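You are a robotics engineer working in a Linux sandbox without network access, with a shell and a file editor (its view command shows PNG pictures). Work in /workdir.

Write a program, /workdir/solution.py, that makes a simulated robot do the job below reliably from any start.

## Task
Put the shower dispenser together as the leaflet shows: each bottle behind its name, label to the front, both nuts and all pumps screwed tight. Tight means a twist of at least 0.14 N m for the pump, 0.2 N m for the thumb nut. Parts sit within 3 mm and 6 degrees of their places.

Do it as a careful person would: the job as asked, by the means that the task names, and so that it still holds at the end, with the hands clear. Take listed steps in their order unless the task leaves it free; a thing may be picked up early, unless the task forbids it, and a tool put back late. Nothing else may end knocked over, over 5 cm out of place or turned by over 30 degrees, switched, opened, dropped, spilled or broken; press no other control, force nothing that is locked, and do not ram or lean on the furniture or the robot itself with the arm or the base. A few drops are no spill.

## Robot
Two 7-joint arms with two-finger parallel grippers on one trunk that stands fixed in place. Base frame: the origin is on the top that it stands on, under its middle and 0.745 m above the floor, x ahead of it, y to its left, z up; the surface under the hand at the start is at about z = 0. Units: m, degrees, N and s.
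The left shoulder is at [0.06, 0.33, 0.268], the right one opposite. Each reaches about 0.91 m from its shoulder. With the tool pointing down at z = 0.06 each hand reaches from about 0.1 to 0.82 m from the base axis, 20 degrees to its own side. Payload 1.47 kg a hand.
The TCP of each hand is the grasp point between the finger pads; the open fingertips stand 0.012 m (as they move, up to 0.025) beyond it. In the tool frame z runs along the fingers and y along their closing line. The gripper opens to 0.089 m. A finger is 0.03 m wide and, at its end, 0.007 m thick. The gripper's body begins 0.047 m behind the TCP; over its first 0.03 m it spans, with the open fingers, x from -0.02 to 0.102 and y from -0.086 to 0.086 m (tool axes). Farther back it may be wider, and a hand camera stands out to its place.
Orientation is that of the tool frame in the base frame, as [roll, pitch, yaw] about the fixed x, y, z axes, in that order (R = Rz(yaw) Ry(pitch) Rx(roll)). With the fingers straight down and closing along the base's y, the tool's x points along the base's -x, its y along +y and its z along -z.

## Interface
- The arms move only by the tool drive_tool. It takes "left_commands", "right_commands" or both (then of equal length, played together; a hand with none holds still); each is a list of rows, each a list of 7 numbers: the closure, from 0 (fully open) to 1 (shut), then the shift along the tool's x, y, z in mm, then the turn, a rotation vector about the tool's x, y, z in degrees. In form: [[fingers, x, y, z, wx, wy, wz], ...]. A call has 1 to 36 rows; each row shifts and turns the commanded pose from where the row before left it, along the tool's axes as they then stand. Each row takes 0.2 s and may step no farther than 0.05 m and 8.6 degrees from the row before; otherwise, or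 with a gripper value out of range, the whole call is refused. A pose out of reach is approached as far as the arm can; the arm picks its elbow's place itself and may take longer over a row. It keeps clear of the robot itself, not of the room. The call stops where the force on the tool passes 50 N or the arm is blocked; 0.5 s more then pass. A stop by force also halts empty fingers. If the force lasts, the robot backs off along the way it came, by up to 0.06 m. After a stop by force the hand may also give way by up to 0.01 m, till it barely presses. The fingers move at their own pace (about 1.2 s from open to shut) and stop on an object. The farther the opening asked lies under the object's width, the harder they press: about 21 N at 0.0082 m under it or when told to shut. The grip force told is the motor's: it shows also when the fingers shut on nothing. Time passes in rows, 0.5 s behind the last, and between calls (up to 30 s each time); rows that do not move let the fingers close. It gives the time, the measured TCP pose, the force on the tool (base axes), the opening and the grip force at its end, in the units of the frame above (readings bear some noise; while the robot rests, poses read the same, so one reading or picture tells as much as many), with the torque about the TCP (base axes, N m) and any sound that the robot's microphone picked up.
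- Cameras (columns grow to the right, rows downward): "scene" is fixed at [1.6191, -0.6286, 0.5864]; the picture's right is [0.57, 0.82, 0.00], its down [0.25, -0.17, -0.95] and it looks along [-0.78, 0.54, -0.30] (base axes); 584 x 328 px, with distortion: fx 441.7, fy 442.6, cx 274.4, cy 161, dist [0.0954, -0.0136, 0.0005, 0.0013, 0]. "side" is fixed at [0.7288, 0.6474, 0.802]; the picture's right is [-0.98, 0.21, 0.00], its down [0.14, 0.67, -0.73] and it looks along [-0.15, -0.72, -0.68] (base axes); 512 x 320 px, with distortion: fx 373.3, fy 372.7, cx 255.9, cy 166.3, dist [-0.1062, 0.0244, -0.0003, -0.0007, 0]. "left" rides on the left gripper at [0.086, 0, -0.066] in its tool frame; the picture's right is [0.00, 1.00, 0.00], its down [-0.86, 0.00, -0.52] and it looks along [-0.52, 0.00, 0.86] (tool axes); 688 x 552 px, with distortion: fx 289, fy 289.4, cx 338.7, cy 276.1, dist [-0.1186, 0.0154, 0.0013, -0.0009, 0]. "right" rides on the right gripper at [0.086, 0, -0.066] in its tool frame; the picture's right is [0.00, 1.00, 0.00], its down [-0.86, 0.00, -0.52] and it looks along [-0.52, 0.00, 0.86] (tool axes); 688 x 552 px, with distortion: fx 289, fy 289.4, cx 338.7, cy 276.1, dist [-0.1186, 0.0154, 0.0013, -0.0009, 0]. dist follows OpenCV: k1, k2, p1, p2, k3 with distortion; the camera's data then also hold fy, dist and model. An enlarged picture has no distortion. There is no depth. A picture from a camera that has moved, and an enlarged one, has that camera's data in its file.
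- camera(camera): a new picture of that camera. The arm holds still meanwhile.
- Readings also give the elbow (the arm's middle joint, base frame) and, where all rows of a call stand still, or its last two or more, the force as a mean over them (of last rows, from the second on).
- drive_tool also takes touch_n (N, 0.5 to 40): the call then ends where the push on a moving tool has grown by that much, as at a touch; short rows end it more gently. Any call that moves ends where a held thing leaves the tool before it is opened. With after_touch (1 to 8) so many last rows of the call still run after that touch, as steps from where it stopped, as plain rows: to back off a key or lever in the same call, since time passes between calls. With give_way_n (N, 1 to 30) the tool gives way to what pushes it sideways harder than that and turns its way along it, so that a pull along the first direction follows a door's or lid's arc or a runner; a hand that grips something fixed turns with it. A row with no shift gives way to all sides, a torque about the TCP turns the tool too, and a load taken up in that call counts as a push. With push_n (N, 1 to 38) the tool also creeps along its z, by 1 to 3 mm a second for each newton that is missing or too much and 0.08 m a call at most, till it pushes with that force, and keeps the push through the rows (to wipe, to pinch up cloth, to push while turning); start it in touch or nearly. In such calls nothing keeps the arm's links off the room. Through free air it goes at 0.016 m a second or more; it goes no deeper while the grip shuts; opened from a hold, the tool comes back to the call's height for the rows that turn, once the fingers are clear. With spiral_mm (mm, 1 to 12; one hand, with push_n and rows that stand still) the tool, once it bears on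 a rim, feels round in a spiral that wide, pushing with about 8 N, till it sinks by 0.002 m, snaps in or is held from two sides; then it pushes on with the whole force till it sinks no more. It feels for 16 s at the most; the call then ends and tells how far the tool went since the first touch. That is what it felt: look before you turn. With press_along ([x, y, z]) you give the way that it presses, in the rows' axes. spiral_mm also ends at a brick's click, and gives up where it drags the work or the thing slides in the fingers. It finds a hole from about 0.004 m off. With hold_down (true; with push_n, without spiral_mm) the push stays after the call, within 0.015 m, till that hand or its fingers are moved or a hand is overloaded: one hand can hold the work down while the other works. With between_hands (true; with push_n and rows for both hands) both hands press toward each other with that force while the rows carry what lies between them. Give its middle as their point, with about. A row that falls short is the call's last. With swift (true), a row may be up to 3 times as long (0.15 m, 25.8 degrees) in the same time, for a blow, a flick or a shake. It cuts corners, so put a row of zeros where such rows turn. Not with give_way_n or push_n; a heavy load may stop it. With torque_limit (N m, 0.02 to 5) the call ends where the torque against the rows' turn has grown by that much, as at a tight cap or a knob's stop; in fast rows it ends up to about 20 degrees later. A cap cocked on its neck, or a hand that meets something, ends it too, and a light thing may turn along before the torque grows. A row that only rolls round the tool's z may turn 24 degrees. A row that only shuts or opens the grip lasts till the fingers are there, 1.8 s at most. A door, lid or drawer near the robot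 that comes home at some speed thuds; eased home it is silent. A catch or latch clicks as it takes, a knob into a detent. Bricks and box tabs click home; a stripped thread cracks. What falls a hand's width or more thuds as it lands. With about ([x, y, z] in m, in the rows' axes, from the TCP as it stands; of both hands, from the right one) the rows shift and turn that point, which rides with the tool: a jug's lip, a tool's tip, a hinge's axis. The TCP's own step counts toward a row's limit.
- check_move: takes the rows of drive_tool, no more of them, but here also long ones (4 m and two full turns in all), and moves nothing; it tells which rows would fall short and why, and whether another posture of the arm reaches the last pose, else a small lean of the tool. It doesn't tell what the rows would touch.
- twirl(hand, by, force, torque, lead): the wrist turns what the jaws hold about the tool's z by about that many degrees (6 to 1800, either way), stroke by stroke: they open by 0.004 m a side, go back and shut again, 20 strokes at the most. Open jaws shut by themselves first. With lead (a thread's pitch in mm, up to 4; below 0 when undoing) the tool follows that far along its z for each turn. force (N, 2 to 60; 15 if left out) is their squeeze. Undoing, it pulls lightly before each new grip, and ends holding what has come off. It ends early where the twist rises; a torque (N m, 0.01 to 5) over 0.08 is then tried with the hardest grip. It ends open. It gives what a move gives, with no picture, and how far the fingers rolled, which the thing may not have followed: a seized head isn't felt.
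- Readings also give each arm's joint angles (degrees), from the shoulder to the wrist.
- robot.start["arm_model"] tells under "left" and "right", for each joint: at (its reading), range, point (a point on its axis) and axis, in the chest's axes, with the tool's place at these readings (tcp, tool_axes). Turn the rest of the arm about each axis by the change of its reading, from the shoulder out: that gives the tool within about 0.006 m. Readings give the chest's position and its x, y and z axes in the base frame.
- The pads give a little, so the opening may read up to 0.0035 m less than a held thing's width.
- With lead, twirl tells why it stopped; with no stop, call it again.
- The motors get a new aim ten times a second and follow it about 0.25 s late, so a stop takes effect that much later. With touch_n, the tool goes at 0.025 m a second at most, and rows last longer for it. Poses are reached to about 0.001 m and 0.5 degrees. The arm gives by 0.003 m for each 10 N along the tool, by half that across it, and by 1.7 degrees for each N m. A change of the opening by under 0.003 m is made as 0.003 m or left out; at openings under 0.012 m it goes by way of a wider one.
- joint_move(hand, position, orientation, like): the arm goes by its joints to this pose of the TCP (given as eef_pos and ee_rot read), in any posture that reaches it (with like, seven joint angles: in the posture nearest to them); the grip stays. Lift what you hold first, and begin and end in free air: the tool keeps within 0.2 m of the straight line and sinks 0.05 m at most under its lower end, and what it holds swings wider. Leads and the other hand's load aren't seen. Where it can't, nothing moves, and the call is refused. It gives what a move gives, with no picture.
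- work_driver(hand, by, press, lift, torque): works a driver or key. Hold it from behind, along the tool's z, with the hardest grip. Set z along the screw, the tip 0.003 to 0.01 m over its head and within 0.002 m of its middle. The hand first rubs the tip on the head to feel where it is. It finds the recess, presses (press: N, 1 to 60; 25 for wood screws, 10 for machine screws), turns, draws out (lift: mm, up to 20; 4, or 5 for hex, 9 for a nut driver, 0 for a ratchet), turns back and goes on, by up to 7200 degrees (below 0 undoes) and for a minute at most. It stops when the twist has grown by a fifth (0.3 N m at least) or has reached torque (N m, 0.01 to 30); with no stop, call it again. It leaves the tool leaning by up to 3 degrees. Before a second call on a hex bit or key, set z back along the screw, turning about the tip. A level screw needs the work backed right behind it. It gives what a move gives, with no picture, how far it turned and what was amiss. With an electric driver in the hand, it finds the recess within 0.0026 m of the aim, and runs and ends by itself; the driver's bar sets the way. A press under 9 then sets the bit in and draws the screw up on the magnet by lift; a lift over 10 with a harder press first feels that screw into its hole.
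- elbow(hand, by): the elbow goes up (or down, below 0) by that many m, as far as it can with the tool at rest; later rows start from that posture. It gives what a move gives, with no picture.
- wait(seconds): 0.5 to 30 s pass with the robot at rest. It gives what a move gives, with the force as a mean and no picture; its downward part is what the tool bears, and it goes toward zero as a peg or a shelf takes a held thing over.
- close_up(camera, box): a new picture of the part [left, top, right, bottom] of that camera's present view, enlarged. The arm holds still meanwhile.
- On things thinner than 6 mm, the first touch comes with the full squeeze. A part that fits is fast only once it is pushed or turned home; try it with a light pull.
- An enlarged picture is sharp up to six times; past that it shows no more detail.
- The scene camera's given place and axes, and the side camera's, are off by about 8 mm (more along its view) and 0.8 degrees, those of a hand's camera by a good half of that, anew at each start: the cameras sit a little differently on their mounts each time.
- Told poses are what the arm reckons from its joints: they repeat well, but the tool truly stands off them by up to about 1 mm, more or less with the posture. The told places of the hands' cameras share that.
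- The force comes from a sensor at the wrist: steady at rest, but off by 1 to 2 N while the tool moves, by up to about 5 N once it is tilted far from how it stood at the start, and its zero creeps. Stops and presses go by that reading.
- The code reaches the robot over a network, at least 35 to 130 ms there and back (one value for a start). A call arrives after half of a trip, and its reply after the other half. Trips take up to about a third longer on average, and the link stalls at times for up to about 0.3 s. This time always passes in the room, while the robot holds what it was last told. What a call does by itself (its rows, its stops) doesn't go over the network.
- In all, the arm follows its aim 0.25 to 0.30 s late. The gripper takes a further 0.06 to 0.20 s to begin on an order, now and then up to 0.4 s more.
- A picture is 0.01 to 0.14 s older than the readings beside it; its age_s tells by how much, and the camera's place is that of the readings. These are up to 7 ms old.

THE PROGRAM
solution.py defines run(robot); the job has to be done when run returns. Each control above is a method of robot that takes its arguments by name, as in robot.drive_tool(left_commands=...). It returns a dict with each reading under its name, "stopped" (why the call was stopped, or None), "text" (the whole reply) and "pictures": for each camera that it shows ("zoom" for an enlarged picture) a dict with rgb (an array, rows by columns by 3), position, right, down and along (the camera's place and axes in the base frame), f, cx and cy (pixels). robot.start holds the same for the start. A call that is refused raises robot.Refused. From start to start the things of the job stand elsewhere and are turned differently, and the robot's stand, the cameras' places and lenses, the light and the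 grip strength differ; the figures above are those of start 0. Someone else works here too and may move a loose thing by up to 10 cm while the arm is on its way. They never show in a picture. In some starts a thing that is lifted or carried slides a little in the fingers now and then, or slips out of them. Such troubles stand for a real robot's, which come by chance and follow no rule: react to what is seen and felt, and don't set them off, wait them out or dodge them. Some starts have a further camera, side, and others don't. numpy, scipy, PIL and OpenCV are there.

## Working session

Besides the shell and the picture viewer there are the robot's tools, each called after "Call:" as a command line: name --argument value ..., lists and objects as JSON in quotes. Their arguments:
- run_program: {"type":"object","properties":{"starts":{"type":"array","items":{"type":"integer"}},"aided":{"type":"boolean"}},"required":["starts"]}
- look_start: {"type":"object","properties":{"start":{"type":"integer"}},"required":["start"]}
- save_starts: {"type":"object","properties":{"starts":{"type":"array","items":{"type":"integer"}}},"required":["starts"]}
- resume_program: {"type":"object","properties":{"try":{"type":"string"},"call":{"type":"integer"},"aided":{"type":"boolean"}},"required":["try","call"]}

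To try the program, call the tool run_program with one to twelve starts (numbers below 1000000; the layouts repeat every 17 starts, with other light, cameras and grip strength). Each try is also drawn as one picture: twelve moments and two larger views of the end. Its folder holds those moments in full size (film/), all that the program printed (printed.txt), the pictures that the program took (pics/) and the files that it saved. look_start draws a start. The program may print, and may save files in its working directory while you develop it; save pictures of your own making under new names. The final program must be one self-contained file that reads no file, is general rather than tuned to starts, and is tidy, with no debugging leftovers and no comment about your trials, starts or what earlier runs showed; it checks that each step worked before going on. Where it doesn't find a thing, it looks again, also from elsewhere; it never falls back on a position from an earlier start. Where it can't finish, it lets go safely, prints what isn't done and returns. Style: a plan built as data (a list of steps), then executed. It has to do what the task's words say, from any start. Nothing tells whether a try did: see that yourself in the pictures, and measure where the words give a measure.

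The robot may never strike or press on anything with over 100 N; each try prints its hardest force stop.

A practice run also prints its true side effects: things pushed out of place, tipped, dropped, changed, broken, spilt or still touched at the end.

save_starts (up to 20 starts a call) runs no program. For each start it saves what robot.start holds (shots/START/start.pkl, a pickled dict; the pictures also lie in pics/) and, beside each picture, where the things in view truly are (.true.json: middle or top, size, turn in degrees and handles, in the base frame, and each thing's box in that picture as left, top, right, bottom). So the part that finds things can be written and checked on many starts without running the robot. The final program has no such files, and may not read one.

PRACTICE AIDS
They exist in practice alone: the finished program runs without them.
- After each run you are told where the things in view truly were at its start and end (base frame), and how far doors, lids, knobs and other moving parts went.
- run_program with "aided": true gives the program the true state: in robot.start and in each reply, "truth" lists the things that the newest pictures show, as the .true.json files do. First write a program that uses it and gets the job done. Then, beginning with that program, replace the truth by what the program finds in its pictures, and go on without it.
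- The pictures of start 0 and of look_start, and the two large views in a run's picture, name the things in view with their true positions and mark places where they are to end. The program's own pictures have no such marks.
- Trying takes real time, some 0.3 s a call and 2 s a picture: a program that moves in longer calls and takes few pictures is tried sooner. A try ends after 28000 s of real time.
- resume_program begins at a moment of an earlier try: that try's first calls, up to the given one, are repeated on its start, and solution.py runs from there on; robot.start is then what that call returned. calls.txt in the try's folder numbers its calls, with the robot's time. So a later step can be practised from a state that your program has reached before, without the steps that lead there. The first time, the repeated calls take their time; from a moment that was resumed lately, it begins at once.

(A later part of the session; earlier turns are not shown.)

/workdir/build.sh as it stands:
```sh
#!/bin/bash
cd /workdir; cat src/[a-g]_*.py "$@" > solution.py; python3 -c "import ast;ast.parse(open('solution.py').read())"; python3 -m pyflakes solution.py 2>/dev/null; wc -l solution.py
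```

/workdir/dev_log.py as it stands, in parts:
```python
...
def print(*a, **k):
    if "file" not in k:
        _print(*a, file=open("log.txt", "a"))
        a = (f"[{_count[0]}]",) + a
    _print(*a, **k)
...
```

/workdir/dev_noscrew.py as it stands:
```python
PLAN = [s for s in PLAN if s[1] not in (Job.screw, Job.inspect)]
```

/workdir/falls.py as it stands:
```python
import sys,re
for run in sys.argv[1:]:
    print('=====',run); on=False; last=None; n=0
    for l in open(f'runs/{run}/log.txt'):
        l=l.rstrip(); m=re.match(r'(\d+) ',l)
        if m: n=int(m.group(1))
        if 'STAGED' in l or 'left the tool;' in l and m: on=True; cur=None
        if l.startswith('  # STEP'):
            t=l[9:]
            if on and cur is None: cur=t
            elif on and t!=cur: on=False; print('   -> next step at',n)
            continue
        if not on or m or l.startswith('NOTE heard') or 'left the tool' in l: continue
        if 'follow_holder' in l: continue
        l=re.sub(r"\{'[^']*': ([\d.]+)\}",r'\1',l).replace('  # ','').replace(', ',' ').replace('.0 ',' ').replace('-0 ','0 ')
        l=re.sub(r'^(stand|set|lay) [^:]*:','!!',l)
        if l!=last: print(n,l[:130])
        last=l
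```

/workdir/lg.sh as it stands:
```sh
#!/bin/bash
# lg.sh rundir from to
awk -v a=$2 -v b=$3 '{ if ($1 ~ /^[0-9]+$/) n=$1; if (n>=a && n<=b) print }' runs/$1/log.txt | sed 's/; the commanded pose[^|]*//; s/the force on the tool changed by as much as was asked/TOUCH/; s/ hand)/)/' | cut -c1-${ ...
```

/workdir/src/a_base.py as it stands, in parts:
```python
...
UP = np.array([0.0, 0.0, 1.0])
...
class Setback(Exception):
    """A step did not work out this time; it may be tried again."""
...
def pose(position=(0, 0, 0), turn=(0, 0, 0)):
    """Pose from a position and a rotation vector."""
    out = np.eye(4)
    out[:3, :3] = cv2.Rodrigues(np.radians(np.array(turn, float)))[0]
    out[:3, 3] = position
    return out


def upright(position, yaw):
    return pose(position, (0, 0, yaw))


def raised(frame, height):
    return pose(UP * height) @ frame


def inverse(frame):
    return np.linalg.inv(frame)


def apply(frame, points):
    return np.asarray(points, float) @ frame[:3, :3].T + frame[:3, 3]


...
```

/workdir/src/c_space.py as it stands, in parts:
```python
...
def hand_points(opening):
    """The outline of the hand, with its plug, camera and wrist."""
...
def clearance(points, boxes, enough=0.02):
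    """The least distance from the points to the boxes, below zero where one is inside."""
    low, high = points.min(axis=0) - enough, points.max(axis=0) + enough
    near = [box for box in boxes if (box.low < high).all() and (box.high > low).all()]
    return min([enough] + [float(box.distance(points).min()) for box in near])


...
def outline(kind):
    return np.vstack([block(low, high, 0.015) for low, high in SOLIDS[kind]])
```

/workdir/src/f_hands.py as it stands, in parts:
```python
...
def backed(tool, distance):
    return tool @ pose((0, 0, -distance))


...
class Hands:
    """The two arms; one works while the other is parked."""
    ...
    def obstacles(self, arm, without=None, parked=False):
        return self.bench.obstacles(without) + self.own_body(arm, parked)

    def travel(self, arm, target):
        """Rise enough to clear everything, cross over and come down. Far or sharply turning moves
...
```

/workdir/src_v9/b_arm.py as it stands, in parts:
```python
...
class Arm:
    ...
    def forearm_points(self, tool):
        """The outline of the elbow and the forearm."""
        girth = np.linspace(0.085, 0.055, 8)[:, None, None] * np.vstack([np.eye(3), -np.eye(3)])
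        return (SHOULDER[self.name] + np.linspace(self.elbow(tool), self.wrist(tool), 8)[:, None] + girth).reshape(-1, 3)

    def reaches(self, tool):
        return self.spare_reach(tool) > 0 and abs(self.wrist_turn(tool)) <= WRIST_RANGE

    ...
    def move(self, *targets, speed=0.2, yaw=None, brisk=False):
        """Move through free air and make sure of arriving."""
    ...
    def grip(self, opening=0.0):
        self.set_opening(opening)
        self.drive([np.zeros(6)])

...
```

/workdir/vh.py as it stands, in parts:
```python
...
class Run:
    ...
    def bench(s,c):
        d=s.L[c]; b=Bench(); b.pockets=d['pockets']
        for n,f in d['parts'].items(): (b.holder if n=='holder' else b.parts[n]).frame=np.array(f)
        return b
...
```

```bash
cd /workdir && cat > dev_behind.py <<'EOF'


# ==== dev only: stage falls behind the board
_carry = Hands.carry; _dropped = set(); _rng = [None]
def _staged(self):
    grasp = self.grasp; arm = grasp.arm; kind = grasp.part.kind
    if _rng[0] is None: _rng[0] = np.random.default_rng(int(abs(arm.link.robot.start["left_eef_pos"][0] * 1e4 + arm.link.robot.start["right_eef_pos"][1] * 1e6)))
    r = _rng[0]
    if grasp.part.name in _dropped or kind not in ("bottle", "nut"): return _carry(self)
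    _dropped.add(grasp.part.name)
    if r.random() > {"bottle": 0.55, "nut": 0.9}[kind]: return _carry(self)
    H = self.bench.holder.frame; boxes = self.obstacles(arm, grasp.part)
    for _ in range(300):
        if kind == "bottle":
            way = np.radians(r.uniform(90, 270))
            f = H @ pose((r.uniform(-0.12, -0.06), r.uniform(-0.3, 0.0), 0.03), 32 * np.array([-np.sin(way), np.cos(way), 0])) @ pose(turn=(0, 0, r.uniform(-60, 60)))
        else:
            f = H @ upright((r.uniform(-0.15, -0.06), r.uniform(-0.05, 0.25), 0.05), r.uniform(0, 360))
        tool = f @ grasp.hold
        if arm.reaches(tool) and arm.reaches(raised(tool, 0.12)) and clearance(np.vstack([apply(tool, hand_points(0.05)), apply(f, outline(kind)), arm.forearm_points(tool)]), boxes) > 0.012: break
    else: return _carry(self)
    arm.move(raised(arm.aim, 0.03)); self.travel(arm, tool)
    arm.grip(0.06); arm.move(backed(arm.aim, 0.06)); arm.grip()
    print("STAGED FALL of", grasp.part.name, np.round((inverse(H) @ f)[:3, 3], 3).tolist())
    raise Setback("the held thing left the tool")
Hands.carry = _staged
ATTEMPTS = 6
_carry_out = carry_out
def carry_out(job, title, *a):
    ok = _carry_out(job, title, *a)
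    if not ok: print("GAVE UP", title)
    return ok or not title.startswith(("find", "stand", "lay"))
PLAN = [s for s in PLAN if "pump" not in s[0]]
EOF
./build.sh dev_noscrew.py dev_behind.py dev_log.py
```

```text
2130 solution.py
```

Call:
run_program --starts '[86,87,90,91,95,96,97,99]' --aided true

```text
start 86: the program ran to its end; ended at 345 s after 185 calls; force stops 0; side effects: none; picture: runs/047_start86/film.png
truly, at the start (base frame, m): shampoo bottle middle [0.56, -0.188, 0.075], turned 96.0 degrees; shower gel bottle middle [0.47, -0.13, 0.075], turned 82.0 degrees; hand soap bottle middle [0.65, -0.246, 0.075], turned 94.0 degrees; locking bar middle [0.655, 0.07, 0.024], turned 90.0 degrees; pump middle [0.635, 0.347, 0.091], turned -180.0 degrees; pump middle [0.56, 0.347, 0.091], turned -180.0 degrees; pump middle [0.485, 0.347, 0.091], turned -180.0 degrees; thumb nut middle [0.631, 0.269, 0.017], turned -164.0 degrees; thumb nut middle [0.553, 0.275, 0.017], turned -91.0 degrees; shower dispenser leaflet middle [0.271, 0.178, 0.133], turned 98.0 degrees; dispenser holder middle [0.515, 0.07, 0.077], turned 90.0 degrees; beige work board middle [0.56, 0.07, 0.061], turned 90.0 degrees
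truly, at the end (base frame, m): shampoo bottle middle [0.515, 0.001, 0.087], turned 90.0 degrees; shower gel bottle middle [0.515, 0.07, 0.087], turned 90.0 degrees; hand soap bottle middle [0.514, 0.14, 0.087], turned 91.0 degrees; locking bar middle [0.515, 0.069, 0.129], turned 90.0 degrees; pump middle [0.635, 0.347, 0.091], turned -180.0 degrees; pump middle [0.56, 0.347, 0.091], turned -180.0 degrees; pump middle [0.485, 0.347, 0.091], turned -180.0 degrees; thumb nut middle [0.515, -0.052, 0.146], turned 170.0 degrees; thumb nut middle [0.515, 0.192, 0.146], turned -34.0 degrees; shower dispenser leaflet middle [0.271, 0.178, 0.133], turned 98.0 degrees
[80] NOTE heard: thud | stopped in row 8 (right hand): the held thing left the tool; the commanded pose is now the measured one
[80] stand the hand soap bottle behind its name: the right hand did not arrive (stopped in row 8 (right hand): the held thing left the tool; the commanded pose is now the measured one)
[133] STAGED FALL of thumb nut 1 [-0.126, 0.193, 0.05]
[133] set thumb nut 1 on its thread: the held thing left the tool
[185] The dispenser is put together.
[185] real time 554 cpu 69 turned []

start 87: the program ran to its end; ended at 950 s after 532 calls; force stops 0; side effects: none; picture: runs/047_start87/film.png
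truly, at the start (base frame, m): shampoo bottle middle [0.576, -0.176, 0.075], turned 31.0 degrees; shower gel bottle middle [0.47, -0.13, 0.075], turned 82.0 degrees; hand soap bottle middle [0.666, -0.239, 0.075], turned -76.0 degrees; locking bar middle [0.655, 0.07, 0.024], turned 90.0 degrees; pump middle [0.635, 0.347, 0.091], turned -180.0 degrees; pump middle [0.56, 0.347, 0.091], turned -180.0 degrees; pump middle [0.485, 0.347, 0.091], turned -180.0 degrees; thumb nut middle [0.65, 0.26, 0.017], turned 90.0 degrees; thumb nut middle [0.578, 0.267, 0.017], turned 37.0 degrees; shower dispenser leaflet middle [0.233, 0.099, 0.133], turned 89.0 degrees; dispenser holder middle [0.515, 0.07, 0.077], turned 90.0 degrees; beige work board middle [0.56, 0.07, 0.061], turned 90.0 degrees
truly, at the end (base frame, m): shampoo bottle middle [0.514, 0.0, 0.087], turned 90.0 degrees; shower gel bottle middle [0.514, 0.07, 0.087], turned 90.0 degrees; hand soap bottle middle [0.515, 0.14, 0.087], turned 90.0 degrees; locking bar middle [0.516, 0.071, 0.129], turned 90.0 degrees; pump middle [0.635, 0.347, 0.091], turned -180.0 degrees; pump middle [0.56, 0.347, 0.091], turned -180.0 degrees; pump middle [0.485, 0.347, 0.091], turned -180.0 degrees; thumb nut middle [0.507, -0.166, 0.022], turned 174.0 degrees; thumb nut middle [0.515, 0.192, 0.146], turned 155.0 degrees; shower dispenser leaflet middle [0.233, 0.099, 0.133], turned 89.0 degrees
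[66] STAGED FALL of shower gel bottle [-0.089, -0.143, 0.03]
[66] stand the shower gel bottle behind its name: the held thing left the tool
[205] STAGED FALL of thumb nut 1 [-0.134, 0.015, 0.05]
[205] set thumb nut 1 on its thread: the held thing left the tool
[232] set thumb nut 1 on its thread: the fingers did not close on the thumb nut 1
[348] set thumb nut 1 on its thread: the right hand did not arrive (out of reach)
[353] set thumb nut 1 on its thread: the right hand did not arrive (out of reach)
[358] set thumb nut 1 on its thread: the right hand did not arrive (out of reach)
[363] set thumb nut 1 on its thread: the right hand did not arrive (out of reach)
[363] GAVE UP set thumb nut 1 on its thread
[377] STAGED FALL of thumb nut 2 [-0.128, 0.024, 0.05]
[377] set thumb nut 2 on its thread: the held thing left the tool
[532] The dispenser is put together.
[532] real time 1318 cpu 166 turned []

start 90: the program ran to its end; ended at 427 s after 227 calls; force stops 0; side effects: none; picture: runs/047_start90/film.png
truly, at the start (base frame, m): shampoo bottle middle [0.574, -0.177, 0.075], turned 158.0 degrees; shower gel bottle middle [0.47, -0.13, 0.075], turned 82.0 degrees; hand soap bottle middle [0.658, -0.232, 0.075], turned 104.0 degrees; locking bar middle [0.655, 0.07, 0.024], turned 90.0 degrees; pump middle [0.635, 0.347, 0.091], turned -180.0 degrees; pump middle [0.56, 0.347, 0.091], turned -180.0 degrees; pump middle [0.485, 0.347, 0.091], turned -180.0 degrees; thumb nut middle [0.65, 0.26, 0.017], turned 90.0 degrees; thumb nut middle [0.57, 0.26, 0.017], turned 90.0 degrees; shower dispenser leaflet middle [0.261, 0.136, 0.133], turned 94.0 degrees; dispenser holder middle [0.515, 0.07, 0.077], turned 90.0 degrees; beige work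 board middle [0.56, 0.07, 0.061], turned 90.0 degrees
truly, at the end (base frame, m): shampoo bottle middle [0.515, 0.001, 0.087], turned 90.0 degrees; shower gel bottle middle [0.515, 0.07, 0.087], turned 90.0 degrees; hand soap bottle middle [0.515, 0.14, 0.087], turned 90.0 degrees; locking bar middle [0.515, 0.069, 0.129], turned 90.0 degrees; pump middle [0.635, 0.347, 0.091], turned -180.0 degrees; pump middle [0.56, 0.347, 0.091], turned -180.0 degrees; pump middle [0.485, 0.347, 0.091], turned -180.0 degrees; thumb nut middle [0.515, -0.052, 0.146], turned 89.0 degrees; thumb nut middle [0.515, 0.192, 0.146], turned 68.0 degrees; shower dispenser leaflet middle [0.261, 0.136, 0.133], turned 94.0 degrees
[49] stand the shampoo bottle behind its name: the right hand did not arrive (stopped in row 22 (right hand): the held thing left the tool; the commanded pose is now the measured one)
[86] STAGED FALL of hand soap bottle [-0.105, -0.268, 0.03]
[86] stand the hand soap bottle behind its name: the held thing left the tool
[141] STAGED FALL of thumb nut 1 [-0.064, 0.185, 0.05]
[141] set thumb nut 1 on its thread: the held thing left the tool
[189] STAGED FALL of thumb nut 2 [-0.122, 0.085, 0.05]
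[189] set thumb nut 2 on its thread: the held thing left the tool
[227] The dispenser is put together.
[227] real time 669 cpu 81 turned []

start 91: the program ran to its end; ended at 908 s after 520 calls; force stops 0; side effects: none; picture: runs/047_start91/film.png
truly, at the start (base frame, m): shampoo bottle middle [0.263, -0.175, 0.075], turned 51.0 degrees; shower gel bottle middle [0.221, -0.064, 0.075], turned 56.0 degrees; hand soap bottle middle [0.286, -0.28, 0.075], turned 49.0 degrees; locking bar middle [0.513, -0.06, 0.024], turned 45.0 degrees; pump middle [0.695, 0.15, 0.091], turned 135.0 degrees; pump middle [0.642, 0.203, 0.091], turned 135.0 degrees; pump middle [0.588, 0.256, 0.091], turned 135.0 degrees; thumb nut middle [0.644, 0.093, 0.017], turned 11.0 degrees; thumb nut middle [0.587, 0.134, 0.017], turned 45.0 degrees; shower dispenser leaflet middle [0.269, 0.297, 0.133], turned 67.0 degrees; dispenser holder middle [0.414, 0.039, 0.077], turned 45.0 degrees; beige work board middle [0.445, 0.007, 0.061], turned 45.0 degrees
truly, at the end (base frame, m): shampoo bottle middle [0.364, -0.01, 0.087], turned 45.0 degrees; shower gel bottle middle [0.414, 0.039, 0.087], turned 44.0 degrees; hand soap bottle middle [0.463, 0.089, 0.087], turned 45.0 degrees; locking bar middle [0.413, 0.04, 0.129], turned 45.0 degrees; pump middle [0.695, 0.15, 0.091], turned 135.0 degrees; pump middle [0.641, 0.203, 0.091], turned 135.0 degrees; pump middle [0.588, 0.256, 0.091], turned 135.0 degrees; thumb nut middle [0.5, 0.125, 0.146], turned 35.0 degrees; thumb nut middle [0.327, -0.047, 0.146], turned 162.0 degrees; shower dispenser leaflet middle [0.269, 0.297, 0.133], turned 67.0 degrees
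[55] STAGED FALL of shampoo bottle [-0.072, -0.288, 0.03]
[55] stand the shampoo bottle behind its name: the held thing left the tool
[91] STAGED FALL of shower gel bottle [-0.083, -0.274, 0.03]
[91] stand the shower gel bottle behind its name: the held thing left the tool
[156] STAGED FALL of thumb nut 1 [-0.066, 0.205, 0.05]
[156] set thumb nut 1 on its thread: the held thing left the tool
[345] STAGED FALL of thumb nut 2 [-0.097, 0.146, 0.05]
[345] set thumb nut 2 on its thread: the held thing left the tool
[520] The dispenser is put together.
[520] real time 1322 cpu 155 turned []

start 95: the program ran to its end; ended at 712 s after 358 calls; force stops 0; side effects: none; picture: runs/047_start95/film.png
truly, at the start (base frame, m): shampoo bottle middle [0.517, -0.303, 0.075], turned -30.0 degrees; shower gel bottle middle [0.42, -0.23, 0.075], turned 82.0 degrees; hand soap bottle middle [0.614, -0.325, 0.075], turned -132.0 degrees; locking bar middle [0.605, -0.03, 0.024], turned 90.0 degrees; pump middle [0.585, 0.247, 0.091], turned -180.0 degrees; pump middle [0.51, 0.247, 0.091], turned -180.0 degrees; pump middle [0.435, 0.247, 0.091], turned -180.0 degrees; thumb nut middle [0.597, 0.179, 0.017], turned 99.0 degrees; thumb nut middle [0.538, 0.163, 0.017], turned 162.0 degrees; shower dispenser leaflet middle [0.193, 0.028, 0.133], turned 82.0 degrees; dispenser holder middle [0.465, -0.03, 0.077], turned 90.0 degrees; beige work board middle [0.51, -0.03, 0.061], turned 90.0 degrees
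truly, at the end (base frame, m): shampoo bottle middle [0.464, -0.1, 0.087], turned 90.0 degrees; shower gel bottle middle [0.464, -0.029, 0.087], turned 90.0 degrees; hand soap bottle middle [0.312, -0.015, 0.051], turned 52.0 degrees; locking bar middle [0.605, -0.03, 0.024], turned 90.0 degrees; pump middle [0.585, 0.247, 0.091], turned -180.0 degrees; pump middle [0.51, 0.247, 0.091], turned -180.0 degrees; pump middle [0.435, 0.247, 0.091], turned -180.0 degrees; thumb nut middle [0.597, 0.179, 0.017], turned 99.0 degrees; thumb nut middle [0.538, 0.163, 0.017], turned 162.0 degrees; shower dispenser leaflet middle [0.192, 0.028, 0.133], turned 82.0 degrees
[64] STAGED FALL of shower gel bottle [-0.105, -0.118, 0.03]
[64] stand the shower gel bottle behind its name: the held thing left the tool
[154] STAGED FALL of hand soap bottle [-0.1, -0.026, 0.03]
[154] stand the hand soap bottle behind its name: the held thing left the tool
[194] stand the hand soap bottle behind its name: the hand soap bottle is not to be found
[234] stand the hand soap bottle behind its name: the hand soap bottle is not to be found
[275] stand the hand soap bottle behind its name: the hand soap bottle is not to be found
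[316] stand the hand soap bottle behind its name: the hand soap bottle is not to be found
[356] stand the hand soap bottle behind its name: the hand soap bottle is not to be found
[356] GAVE UP stand the hand soap bottle behind its name
[358] Not done: stand the hand soap bottle behind its name; lay the locking bar over the necks; set thumb nut 1 on its thread; set thumb nut 2 on its thread; clear the hands
[358] real time 1016 cpu 195 turned []

start 96: the program ran to its end; ended at 683 s after 374 calls; force stops 0; side effects: none; picture: runs/047_start96/film.png
truly, at the start (base frame, m): shampoo bottle middle [0.542, -0.249, 0.075], turned 98.0 degrees; shower gel bottle middle [0.47, -0.18, 0.075], turned 82.0 degrees; hand soap bottle middle [0.666, -0.307, 0.075], turned 111.0 degrees; locking bar middle [0.655, 0.02, 0.024], turned 90.0 degrees; pump middle [0.635, 0.297, 0.091], turned -180.0 degrees; pump middle [0.56, 0.297, 0.091], turned -180.0 degrees; pump middle [0.485, 0.297, 0.091], turned -180.0 degrees; thumb nut middle [0.65, 0.21, 0.017], turned 90.0 degrees; thumb nut middle [0.57, 0.21, 0.017], turned 90.0 degrees; shower dispenser leaflet middle [0.259, 0.072, 0.133], turned 99.0 degrees; dispenser holder middle [0.515, 0.02, 0.077], turned 90.0 degrees; beige work board middle [0.56, 0.02, 0.061], turned 90.0 degrees
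truly, at the end (base frame, m): shampoo bottle middle [0.514, -0.05, 0.087], turned 90.0 degrees; shower gel bottle middle [0.514, 0.02, 0.087], turned 90.0 degrees; hand soap bottle middle [0.514, 0.09, 0.087], turned 90.0 degrees; locking bar middle [0.515, 0.019, 0.129], turned 90.0 degrees; pump middle [0.635, 0.297, 0.091], turned -180.0 degrees; pump middle [0.56, 0.297, 0.091], turned -180.0 degrees; pump middle [0.485, 0.297, 0.091], turned -180.0 degrees; thumb nut middle [0.515, -0.102, 0.146], turned 46.0 degrees; thumb nut middle [0.515, 0.142, 0.146], turned 20.0 degrees; shower dispenser leaflet middle [0.258, 0.072, 0.133], turned 99.0 degrees
[52] STAGED FALL of shampoo bottle [-0.111, -0.242, 0.03]
[52] stand the shampoo bottle behind its name: the held thing left the tool
[175] STAGED FALL of shower gel bottle [-0.061, -0.245, 0.03]
[175] stand the shower gel bottle behind its name: the held thing left the tool
[211] STAGED FALL of hand soap bottle [-0.075, -0.115, 0.03]
[211] stand the hand soap bottle behind its name: the held thing left the tool
[289] STAGED FALL of thumb nut 1 [-0.128, 0.05, 0.05]
[289] set thumb nut 1 on its thread: the held thing left the tool
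[337] STAGED FALL of thumb nut 2 [-0.073, 0.179, 0.05]
[337] set thumb nut 2 on its thread: the held thing left the tool
[374] The dispenser is put together.
[374] real time 996 cpu 127 turned []

start 97: the program ran to its end; ended at 395 s after 201 calls; force stops 0; side effects: none; picture: runs/047_start97/film.png
truly, at the start (base frame, m): shampoo bottle middle [0.281, -0.181, 0.075], turned 78.0 degrees; shower gel bottle middle [0.243, -0.052, 0.075], turned 43.0 degrees; hand soap bottle middle [0.286, -0.28, 0.075], turned 49.0 degrees; locking bar middle [0.513, -0.06, 0.024], turned 45.0 degrees; pump middle [0.695, 0.15, 0.091], turned 135.0 degrees; pump middle [0.642, 0.203, 0.091], turned 135.0 degrees; pump middle [0.588, 0.256, 0.091], turned 135.0 degrees; thumb nut middle [0.643, 0.078, 0.017], turned 45.0 degrees; thumb nut middle [0.587, 0.134, 0.017], turned 45.0 degrees; shower dispenser leaflet middle [0.305, 0.327, 0.133], turned 42.0 degrees; dispenser holder middle [0.414, 0.039, 0.077], turned 45.0 degrees; beige work board middle [0.445, 0.007, 0.061], turned 45.0 degrees
truly, at the end (base frame, m): shampoo bottle middle [0.364, -0.01, 0.087], turned 45.0 degrees; shower gel bottle middle [0.414, 0.039, 0.087], turned 46.0 degrees; hand soap bottle middle [0.464, 0.089, 0.087], turned 45.0 degrees; locking bar middle [0.414, 0.039, 0.129], turned 45.0 degrees; pump middle [0.695, 0.15, 0.091], turned 135.0 degrees; pump middle [0.642, 0.203, 0.091], turned 135.0 degrees; pump middle [0.589, 0.256, 0.091], turned 135.0 degrees; thumb nut middle [0.5, 0.125, 0.146], turned -109.0 degrees; thumb nut middle [0.327, -0.047, 0.146], turned -25.0 degrees; shower dispenser leaflet middle [0.322, 0.327, 0.133], turned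 43.0 degrees
[26] NOTE the left upper arm leant on something, up to 7 N
[116] STAGED FALL of thumb nut 1 [-0.11, 0.169, 0.05]
[116] set thumb nut 1 on its thread: the held thing left the tool
[164] STAGED FALL of thumb nut 2 [-0.132, 0.029, 0.05]
[164] set thumb nut 2 on its thread: the held thing left the tool
[201] The dispenser is put together.
[201] real time 630 cpu 93 turned []

start 99: the program ran to its end; ended at 563 s after 297 calls; force stops 0; side effects: none; picture: runs/047_start99/film.png
truly, at the start (base frame, m): shampoo bottle middle [0.56, -0.288, 0.075], turned 96.0 degrees; shower gel bottle middle [0.47, -0.23, 0.075], turned 82.0 degrees; hand soap bottle middle [0.65, -0.346, 0.075], turned 94.0 degrees; locking bar middle [0.655, -0.03, 0.024], turned 90.0 degrees; pump middle [0.635, 0.247, 0.091], turned -180.0 degrees; pump middle [0.56, 0.247, 0.091], turned -180.0 degrees; pump middle [0.485, 0.247, 0.091], turned -180.0 degrees; thumb nut middle [0.65, 0.16, 0.017], turned 90.0 degrees; thumb nut middle [0.569, 0.142, 0.017], turned 69.0 degrees; dispenser holder middle [0.515, -0.03, 0.077], turned 90.0 degrees; shower dispenser leaflet middle [0.226, 0.042, 0.133], turned 95.0 degrees; red t-shirt middle [0.54, 0.786, 0.028], its own corners (two of the hem, then the upper outer ends) [[0.603, 0.768, 0.002], [0.574, 0.855, 0.002], [0.544, 0.882, 0.001], [0.584, 0.704, 0.001]], the middle of its top edge [0.44, 0.807, 0.002], 20% lying open; beige work board middle [0.56, -0.03, 0.061], turned 90.0 degrees
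truly, at the end (base frame, m): shampoo bottle middle [0.514, -0.1, 0.087], turned 91.0 degrees; shower gel bottle middle [0.514, -0.03, 0.087], turned 90.0 degrees; hand soap bottle middle [0.515, 0.04, 0.087], turned 91.0 degrees; locking bar middle [0.514, -0.03, 0.129], turned 90.0 degrees; pump middle [0.635, 0.247, 0.091], turned -180.0 degrees; pump middle [0.56, 0.247, 0.091], turned -180.0 degrees; pump middle [0.485, 0.247, 0.091], turned -180.0 degrees; thumb nut middle [0.515, 0.092, 0.146], turned 74.0 degrees; thumb nut middle [0.515, -0.152, 0.146], turned 89.0 degrees; shower dispenser leaflet middle [0.226, 0.043, 0.133], turned 95.0 degrees
[69] STAGED FALL of shower gel bottle [-0.065, -0.188, 0.03]
[69] stand the shower gel bottle behind its name: the held thing left the tool
[127] stand the shower gel bottle behind its name: the right hand did not arrive (out of reach)
[155] STAGED FALL of hand soap bottle [-0.073, -0.292, 0.03]
[155] stand the hand soap bottle behind its name: the held thing left the tool
[206] STAGED FALL of thumb nut 1 [-0.077, 0.012, 0.05]
[206] set thumb nut 1 on its thread: the held thing left the tool
[257] STAGED FALL of thumb nut 2 [-0.15, -0.041, 0.05]
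[257] set thumb nut 2 on its thread: the held thing left the tool
[297] The dispenser is put together.
[297] real time 859 cpu 98 turned []
```

```bash
cd /workdir; grep -c STAGED runs/047_*/printed.txt; ./lg.sh 047_start97 14 36 250; echo; ./lg.sh 046_start114 14 36 250
```

```text
runs/047_start86/printed.txt:1
runs/047_start87/printed.txt:3
runs/047_start90/printed.txt:3
runs/047_start91/printed.txt:4
runs/047_start95/printed.txt:2
runs/047_start96/printed.txt:5
runs/047_start97/printed.txt:2
runs/047_start99/printed.txt:4
14 21 l drive 2 {'swift': 1.0} [0.2799, 0.3005, 0.4197] [180.0, 0.0, -7.8] F [-0.2, -0.3, 0.1] M [0.04, -0.03, 0.01] op 0.0888 0.1 j [8, 0, 0, 0] 
15 25 l joint 0  [0.3971, 0.16, 0.3203] [179.8, -0.1, -161.5] F [-0.2, 0.1, 0.1] M [-0.02, -0.03, 0.01] op 0.0888 0.0 j [47, -16, -6, -129] 
16 camera left look_from<look_around
17 27 l drive 8 {'swift': 1.0} [0.42, 0.0252, 0.3195] [-179.8, -0.1, -85.6] F [-0.1, 0.2, -0.1] M [-0.04, -0.02, 0.01] op 0.0888 0.1 j [44, -3, 0, -45] 
18 camera left look_from<look_around
19 30 l drive 9 {'swift': 1.0} [0.4352, 0.1698, 0.3199] [179.9, 0.2, 21.8] F [-0.2, 0.2, 0.0] M [-0.03, -0.03, 0.01] op 0.0888 0.1 j [28, -5, -1, 46] 
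20 camera left look_from<look_around
21 32 l drive 8 {'swift': 1.0} [0.412, 0.0643, 0.3201] [179.6, 0.2, 97.6] F [-0.2, 0.1, 0.2] M [-0.02, -0.04, 0.01] op 0.0888 0.0 j [26, 10, 1, 134] 
22 camera left look_from<look_around
  # calibrate holder True {'holder': 0.95} [4.8, -1.3, 0.0, -0.0, -0.0, 179.7]
  # STEP find the parts
  # find pump 1 True {'pump 1': 0.86} ('at', [-30.0, 271.3, 112.2, 0.0, -0.0, -87.0])
  # find pump 2 True {'pump 2': 0.22} ('at', [45.2, 271.0, 112.4, -0.0, -0.0, 89.1])
  # find pump 3 True {'pump 3': 0.22} ('at', [120.4, 271.1, 112.4, -0.0, -0.0, 89.3])
23 52 l drive 2 {'swift': 1.0} [0.4119, 0.0642, 0.3201] [179.6, 0.2, 97.5] F [-0.3, 0.0, 0.4] M [-0.01, -0.04, 0.01] op 0.0888 0.2 j [26, 10, 1, 134] 
24 54 l joint 0  [0.5995, 0.2548, 0.3202] [180.0, 0.0, 127.3] F [-0.2, 0.2, 0.3] M [-0.04, -0.02, 0.01] op 0.0888 0.0 j [11, -4, 1, 135] 
25 camera left look_from<look_around
NOTE the left upper arm leant on something, up to 7 N
26 56 l drive 9 {'swift': 1.0} [0.6871, 0.2364, 0.3195] [-179.9, 0.0, 36.6] F [-0.3, 0.2, 0.2] M [-0.04, -0.04, 0.0] op 0.0888 0.0 j [3, 10, -6, 48] the left upper arm leant on something, up to 7 N
27 camera left look_from<look_around
28 60 l drive 9 {'swift': 1.0} [0.6662, 0.1434, 0.3199] [-179.9, 0.0, -62.4] F [-0.1, -0.1, 0.0] M [0.01, -0.01, 0.01] op 0.0888 0.0 j [5, 25, -16, -39] 
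29 camera left look_from<look_around
30 62 l drive 9 {'swift': 1.0} [0.5787, 0.1596, 0.3196] [180.0, 0.1, -152.8] F [-0.3, 0.3, 0.2] M [-0.03, -0.04, 0.01] op 0.0888 0.0 j [-18, 44, -12, -126] 
31 camera left look_from<look_around
  # find pump 1 False {'pump 1': 0.15} None
  # find pump 2 False {'pump 2': 0.15} None
  # find pump 3 False {'pump 3': 0.15} None
  # find shampoo bottle True {'shampoo bottle': 0.9} ('at', [62.3, -249.6, -1.2, -0.0, -0.0, 33.4])
  # find shower gel bottle True {'shower gel bottle': 0.82} ('at', [-56.2, -185.7, -1.3, -0.0, -0.0, -2.0])
  # find hand soap bottle True {'hand soap bottle': 0.96} ('at', [135.4, -317.0, -1.3, -0.0, -0.0, -84.4])
32 73 l drive 3 {'swift': 1.0} [0.5788, 0.1596, 0.3197] [-179.9, 0.1, -152.7] F [-0.1, 0.2, 0.2] M [-0.03, -0.02, 0.01] op 0.0888 0.0 j [-18, 44, -12, -126] 
33 76 l joint 0  [0.2797, 0.2998, 0.42] [-179.9, 0.0, -7.8] F [0.0, -0.3, 0.3] M [0.05, -0.01, 0.01] op 0.0888 0.1 j [7, 0, 0, 0] 
34 77 r drive 2 {'swift': 1.0} [0.2996, -0.42, 0.3998] [179.9, -0.2, -20.8] F [0.1, 0.0, 0.0] M [-0.02, 0.0, 0.0] op 0.0888 0.1 j [-20, 0, 0, 1] 
35 81 r joint 0  [0.2604, -0.2405, 0.3197] [-179.8, -0.1, -110.8] F [0.3, 0.0, 0.1] M [-0.01, 0.04, 0.01] op 0.0888 0.1 j [22, 2, 1, 133] 
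36 camera right look_from<look_around

14 25 l drive 2 {'swift': 1.0} [0.2797, 0.2999, 0.4203] [179.9, 0.0, -7.7] F [0.0, 0.2, 0.1] M [-0.03, 0.0, 0.0] op 0.0888 0.1 j [7, 0, 0, 0] 
15 28 l joint 0  [0.4051, 0.0616, 0.3202] [-179.9, 0.1, 97.1] F [0.0, 0.4, 0.0] M [-0.05, 0.02, 0.0] op 0.0888 0.0 j [31, 6, 1, 134] 
16 camera left look_from<look_around
17 31 l drive 8 {'swift': 1.0} [0.4285, 0.1662, 0.3203] [-180.0, 0.1, 21.0] F [0.1, 0.2, 0.0] M [-0.02, 0.02, -0.01] op 0.0888 0.0 j [34, -9, -2, 47] 
18 camera left look_from<look_around
19 33 l drive 9 {'swift': 1.0} [0.413, 0.022, 0.3196] [-179.9, 0.3, -85.9] F [0.0, 0.3, 0.0] M [-0.05, -0.01, 0.0] op 0.0888 0.0 j [46, -5, 0, -44] 
20 camera left look_from<look_around
21 35 l drive 8 {'swift': 1.0} [0.3895, 0.1577, 0.3201] [-179.9, -0.1, -162.7] F [0.0, 0.1, -0.1] M [-0.03, 0.0, 0.01] op 0.0888 0.0 j [50, -18, -7, -129] 
22 camera left look_from<look_around
  # calibrate holder True {'holder': 0.95} [1.6, -8.6, 0.0, 0.0, 0.0, -180.0]
  # STEP find the parts
  # find pump 1 True {'pump 1': 0.87} ('at', [-30.1, 272.2, 111.3, 0.0, -0.0, -83.4])
  # find pump 2 True {'pump 2': 0.72} ('at', [45.1, 271.4, 112.3, -0.0, -0.0, 88.8])
  # find pump 3 True {'pump 3': 0.71} ('at', [120.7, 271.9, 112.0, 0.0, -0.0, 13.7])
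23 50 l drive 2 {'swift': 1.0} [0.3896, 0.1577, 0.3201] [-179.9, -0.1, -162.7] F [-0.2, 0.0, 0.0] M [0.0, -0.03, 0.0] op 0.0888 0.1 j [50, -18, -7, -128] 
24 52 l joint 0  [0.5801, 0.1613, 0.32] [179.8, -0.2, -153.1] F [-0.2, 0.5, -0.4] M [-0.07, -0.01, -0.02] op 0.0888 0.1 j [17, 1, 0, -135] 
25 camera left look_from<look_around
26 54 l drive 9 {'swift': 1.0} [0.6665, 0.1425, 0.3205] [-179.9, -0.2, -62.0] F [0.2, 0.2, -0.1] M [-0.03, 0.03, 0.0] op 0.0888 0.0 j [22, -9, 5, -47] 
27 camera left look_from<look_around
28 56 l drive 9 {'swift': 1.0} [0.6888, 0.2379, 0.3204] [179.9, -0.3, 36.9] F [0.0, -0.1, -0.5] M [0.01, 0.0, 0.0] op 0.0888 0.2 j [20, -23, 14, 39] 
29 camera left look_from<look_around
30 59 l drive 9 {'swift': 1.0} [0.6017, 0.2581, 0.32] [179.9, -0.1, 127.5] F [-0.2, 0.1, -0.1] M [0.0, -0.03, 0.0] op 0.0888 0.1 j [43, -43, 12, 127] 
31 camera left look_from<look_around
  # find pump 1 True {'pump 1': 0.34} ('at', [-30.2, 269.3, 112.6, -0.0, 0.0, 90.9])
  # find pump 2 True {'pump 2': 0.34} ('at', [119.8, 269.4, 112.9, -0.0, 0.0, 90.5])
  # find pump 3 False {'pump 3': 0.31} None
  # find shampoo bottle True {'shampoo bottle': 0.91} ('at', [62.3, -249.5, -1.2, -0.0, 0.0, 32.8])
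  # find shower gel bottle True {'shower gel bottle': 0.86} ('at', [-56.0, -185.7, -1.3, -0.0, 0.0, -1.8])
  # find hand soap bottle True {'hand soap bottle': 0.88} ('at', [134.8, -317.1, -1.5, -0.0, 0.0, 3.8])
32 72 l drive 2 {'swift': 1.0} [0.6018, 0.258, 0.32] [179.9, -0.1, 127.5] F [0.0, 0.3, 0.1] M [-0.03, 0.0, -0.01] op 0.0888 0.1 j [43, -43, 12, 127] 
33 75 l joint 0  [0.2801, 0.3006, 0.4197] [-180.0, 0.2, -7.7] F [-0.2, 0.2, -0.2] M [-0.02, -0.03, 0.01] op 0.0888 0.1 j [8, 0, 0, 0] 
34 76 r drive 2 {'swift': 1.0} [0.2999, -0.4202, 0.4004] [179.8, -0.2, -20.6] F [-0.1, 0.4, -0.3] M [-0.07, -0.01, 0.01] op 0.0888 0.0 j [-20, 0, 0, 1] 
35 79 r joint 0  [0.2603, -0.2408, 0.3196] [-179.7, -0.1, -111.2] F [-0.1, 0.2, 0.0] M [-0.04, -0.01, 0.0] op 0.0888 0.0 j [21, 2, 1, 134] 
36 camera right look_from<look_around
```

```bash
cd /workdir && python falls.py 047_start87 047_start91 | grep -v "recheck .*\(bottle\|pump\|bar\)" | cut -c1-120
```

```text
===== 047_start87
66 STAGED FALL of shower gel bottle [-0.089 -0.143 0.03]
78 find shower gel bottle True 0.2 ('at' [-102.2 -119.8 24.8 -90 -26.4 19.3])
85 find shower gel bottle True 0.24 [0.4 0.4 -0.2 -0.2 -0.2 -1.7]
97 in_fingers shower gel bottle None 0.93 [0.1 -0.8 0.1 -0.3 0.2 -0.4]
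112 find shower gel bottle True 0.59 ('at' [-21.1 -292.2 25 -87.9 -23 22.4])
120 find shower gel bottle True 0.76 [-0.2 -0.1 -0.3 0.1 0.1 0.1]
135 in_fingers shower gel bottle None 0.79 [-1 0.5 -0.5 0.6 0.5 0.3]
148 find shower gel bottle True 0.81 ('at' [-50.2 -240.8 -0.5 0 0 29.2])
156 in_fingers shower gel bottle None 0.66 [0.4 0.5 0.2 0.3 -0.2 -0.1]
   -> next step at 161
205 STAGED FALL of thumb nut 1 [-0.134 0.015 0.05]
215 find thumb nut 1 True 0.7 ('at' [-105.7 9.5 15.9 8.8 179.8 -0.0])
227 find thumb nut 1 True 0.4 [-3.5 -0.7 20.8 153.8 75.4 26.0]
229 recheck thumb nut 1 0.6 0.6 [-0.6 1.1 0.1 -0.2 -0.1 0.3]
232 !! the fingers did not close on the thumb nut 1
243 find thumb nut 1 True 0.82 ('at' [-148 86 -10.5 -4.8 10.8 33.4])
256 find thumb nut 1 True 0.64 [-2.1 -0.9 20.3 106.3 132.6 23.4]
258 recheck thumb nut 1 0.8 0.8 [-1.3 -1 -0.1 0.1 -0.1 0.3]
264 in_fingers thumb nut 1 None 0.18 [0.1 -0.9 0.5 0.2 0.3 -0.1]
279 find thumb nut 1 True 0.97 ('at' [-49.5 -198.7 16 0.5 180 -0.0])
291 find thumb nut 1 True 0.72 [0.1 0.2 -0.3 0 0 5.0]
296 recheck thumb nut 1 0.76 0.76 [-0.1 -0.2 0 0 0 0.2]
306 in_fingers thumb nut 1 None 0.12 [-0.3 -0.4 -0.2 0 -0.1 0.1]
319 find thumb nut 1 True 0.87 ('at' [-0.7 -201.4 12.4 -69.2 -69.3 69.3])
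331 find thumb nut 1 True 0.65 [-0.5 -0.3 0.1 2.6 2.6 90.0]
333 recheck thumb nut 1 0.86 0.86 [0 0.5 0 -1.7 0.3 -0.0]
339 in_fingers thumb nut 1 None 0.14 [-0.3 0.2 0.1 -0.7 -0.2 0.0]
348 !! the right hand did not arrive (out of reach)
363 GAVE UP set thumb nut 1 on its thread
   -> next step at 363
377 STAGED FALL of thumb nut 2 [-0.128 0.024 0.05]
387 find thumb nut 2 True 0.97 ('at' [-94.1 48.8 16.2 -4.1 180 -0.0])
399 find thumb nut 2 True 0.47 [-0.1 -0.4 -0.5 0 0 -55.5]
401 recheck thumb nut 2 0.88 0.88 [0.5 0.9 0 -0.1 0 0.1]
407 in_fingers thumb nut 2 None 0.13 [0.1 0.3 0.2 -0.1 0 0.0]
422 find thumb nut 2 True 0.97 ('at' [-48.7 -240.8 15.9 -11 179.7 0.0])
434 find thumb nut 2 True 0.77 [-0.1 0.1 -0.4 0 0 10.7]
439 recheck thumb nut 2 0.79 0.79 [0 -0.2 0 0 0 -0.1]
449 in_fingers thumb nut 2 None 0.1 [-0.3 -0.7 -0.7 0 0 -0.0]
461 find thumb nut 2 True 0.81 ('at' [-51.3 -271.6 12.3 -2.1 126.3 -126.3])
474 find thumb nut 2 True 0.66 [0 -0.8 -0.1 -0.1 -0.1 90.0]
479 recheck thumb nut 2 0.86 0.86 [0 0.1 -0.3 0.1 0 0.0]
489 in_fingers thumb nut 2 None 0.09 [-0.2 0.5 1 0.1 0 0.0]
501 find thumb nut 2 True 0.97 ('at' [-50.8 -279.1 0 0 0 -90.4])
513 find thumb nut 2 True 0.74 [-0.1 0 0.5 0 0 84.2]
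519 recheck thumb nut 2 0.94 0.94 [-0.7 -0.6 0 0 0 1.5]
525 in_fingers thumb nut 2 None 0.11 [-0.2 0.1 -0.8 -0.1 -0.2 0.0]
530 recheck thumb nut 2 0.82 0.82 [0.2 -0.6 -0.2 0 0 -0.0]
   -> next step at 530
===== 047_start91
55 STAGED FALL of shampoo bottle [-0.072 -0.288 0.03]
64 find shampoo bottle True 0.21 ('at' [-76.6 -294.6 -0.7 0 0 -7.9])
74 in_fingers shampoo bottle None 0.51 [0.4 0.3 1 0 0.4 -0.0]
   -> next step at 79
91 STAGED FALL of shower gel bottle [-0.083 -0.274 0.03]
98 find shower gel bottle True 0.59 ('at' [-81.2 -262 -0.3 0 0 11.6])
106 in_fingers shower gel bottle None 0.64 [0 -0.1 0.6 0.5 0.5 0.5]
   -> next step at 112
156 STAGED FALL of thumb nut 1 [-0.066 0.205 0.05]
166 find thumb nut 1 True 0.96 ('at' [-32.9 188.2 16 -57.4 170.6 0.0])
179 find thumb nut 1 True 0.62 [-0.2 0.2 -0.2 0 0 -0.0]
179 recheck thumb nut 2 0.91 0.91 [-0.2 0.3 0 0 0 0.2]
181 recheck thumb nut 1 0.91 0.91 [0.4 -0.4 0 0 0 -0.0]
187 in_fingers thumb nut 1 None 0.1 [0.8 -0.5 1.3 0.2 0.4 -0.0]
202 find thumb nut 1 True 0.97 ('at' [151.4 -119.6 16 -57.4 170.6 0.0])
214 find thumb nut 1 True 0.64 [0 0.2 -0.2 0 0 -4.5]
219 recheck thumb nut 1 0.78 0.78 [-0.1 -0.4 0 0 0 -0.1]
229 in_fingers thumb nut 1 None 0.21 [-0.6 0.1 -0.1 0.1 -0.1 0.1]
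241 find thumb nut 1 True 0.81 ('at' [147.6 -110.8 12.4 -16.3 118.9 -118.9])
253 find thumb nut 1 False 0.35 None
265 find thumb nut 1 True 0.7 ('at' [155.5 -114.6 5.1 47.7 21.5 -124.4])
280 find thumb nut 1 True 0.57 [-3.3 -7.8 7.1 -54.4 43.7 24.2]
282 recheck thumb nut 1 0.89 0.89 [-0.2 -0.4 -1.3 0 -0.1 0.0]
292 in_fingers thumb nut 1 None 0.02 [0.1 -0.6 0.3 0.1 0 0.0]
305 find thumb nut 1 True 0.97 ('at' [152 -119.4 0 0 0 37.7])
317 find thumb nut 1 True 0.69 [-0.5 0.1 0.3 0 0 -0.4]
319 recheck thumb nut 1 0.47 0.47 [-0.1 -0.3 0 0 0 -0.4]
325 in_fingers thumb nut 1 None 0.1 [0.3 -0.8 0.1 0.2 -0.1 0.0]
331 recheck thumb nut 1 0.8 0.8 [-0.3 0.1 0.2 0 0 0.0]
   -> next step at 331
345 STAGED FALL of thumb nut 2 [-0.097 0.146 0.05]
355 find thumb nut 2 True 0.86 ('at' [-139.2 138.1 7.3 -93.9 150.8 -8.7])
367 find thumb nut 2 True 0.49 [-0.6 -0.4 -1.5 -1.8 4.6 76.1]
369 recheck thumb nut 2 0.89 0.89 [-0.3 0.4 0 -0.1 0.1 -0.1]
375 in_fingers thumb nut 2 None 0.15 [0.5 -0.8 1.2 0.3 0 -0.0]
390 find thumb nut 2 True 0.97 ('at' [150.8 -120.5 15.9 -65.2 167.8 0.0])
402 find thumb nut 2 True 0.61 [0.2 0.2 -0.3 0 0 -3.0]
407 recheck thumb nut 2 0.85 0.85 [-0.3 -0.5 0 0 0 -0.1]
417 in_fingers thumb nut 2 None 0.19 [-0.6 0.3 0.4 -0.2 -0.2 -0.0]
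429 find thumb nut 2 True 0.82 ('at' [148.9 -110.1 12.4 57.1 76.2 -57.1])
441 find thumb nut 2 False 0.61 None
453 find thumb nut 2 True 0.22 ('at' [158.3 -123.6 4.7 -51.2 18 133.4])
468 find thumb nut 2 True 0.46 [5.7 -4.5 16.3 -134 18.9 59.7]
470 recheck thumb nut 2 0.86 0.86 [-0.1 -0.8 -1.1 0.2 -0.1 0.0]
480 in_fingers thumb nut 2 None 0.01 [0 -0.5 0.3 0.1 0 -0.0]
493 find thumb nut 2 True 0.97 ('at' [149.8 -119.9 0 0 0 41.4])
505 find thumb nut 2 True 0.58 [-0.2 0.5 0.3 0 0 -0.4]
507 recheck thumb nut 2 0.43 0.43 [-0.3 -0.7 0 0 0 0.0]
513 in_fingers thumb nut 2 None 0.08 [-0.2 -0.7 -0.1 0.2 -0.1 -0.0]
518 recheck thumb nut 2 0.91 0.91 [0.5 0.5 0 0 0 -0.0]
   -> next step at 518
```

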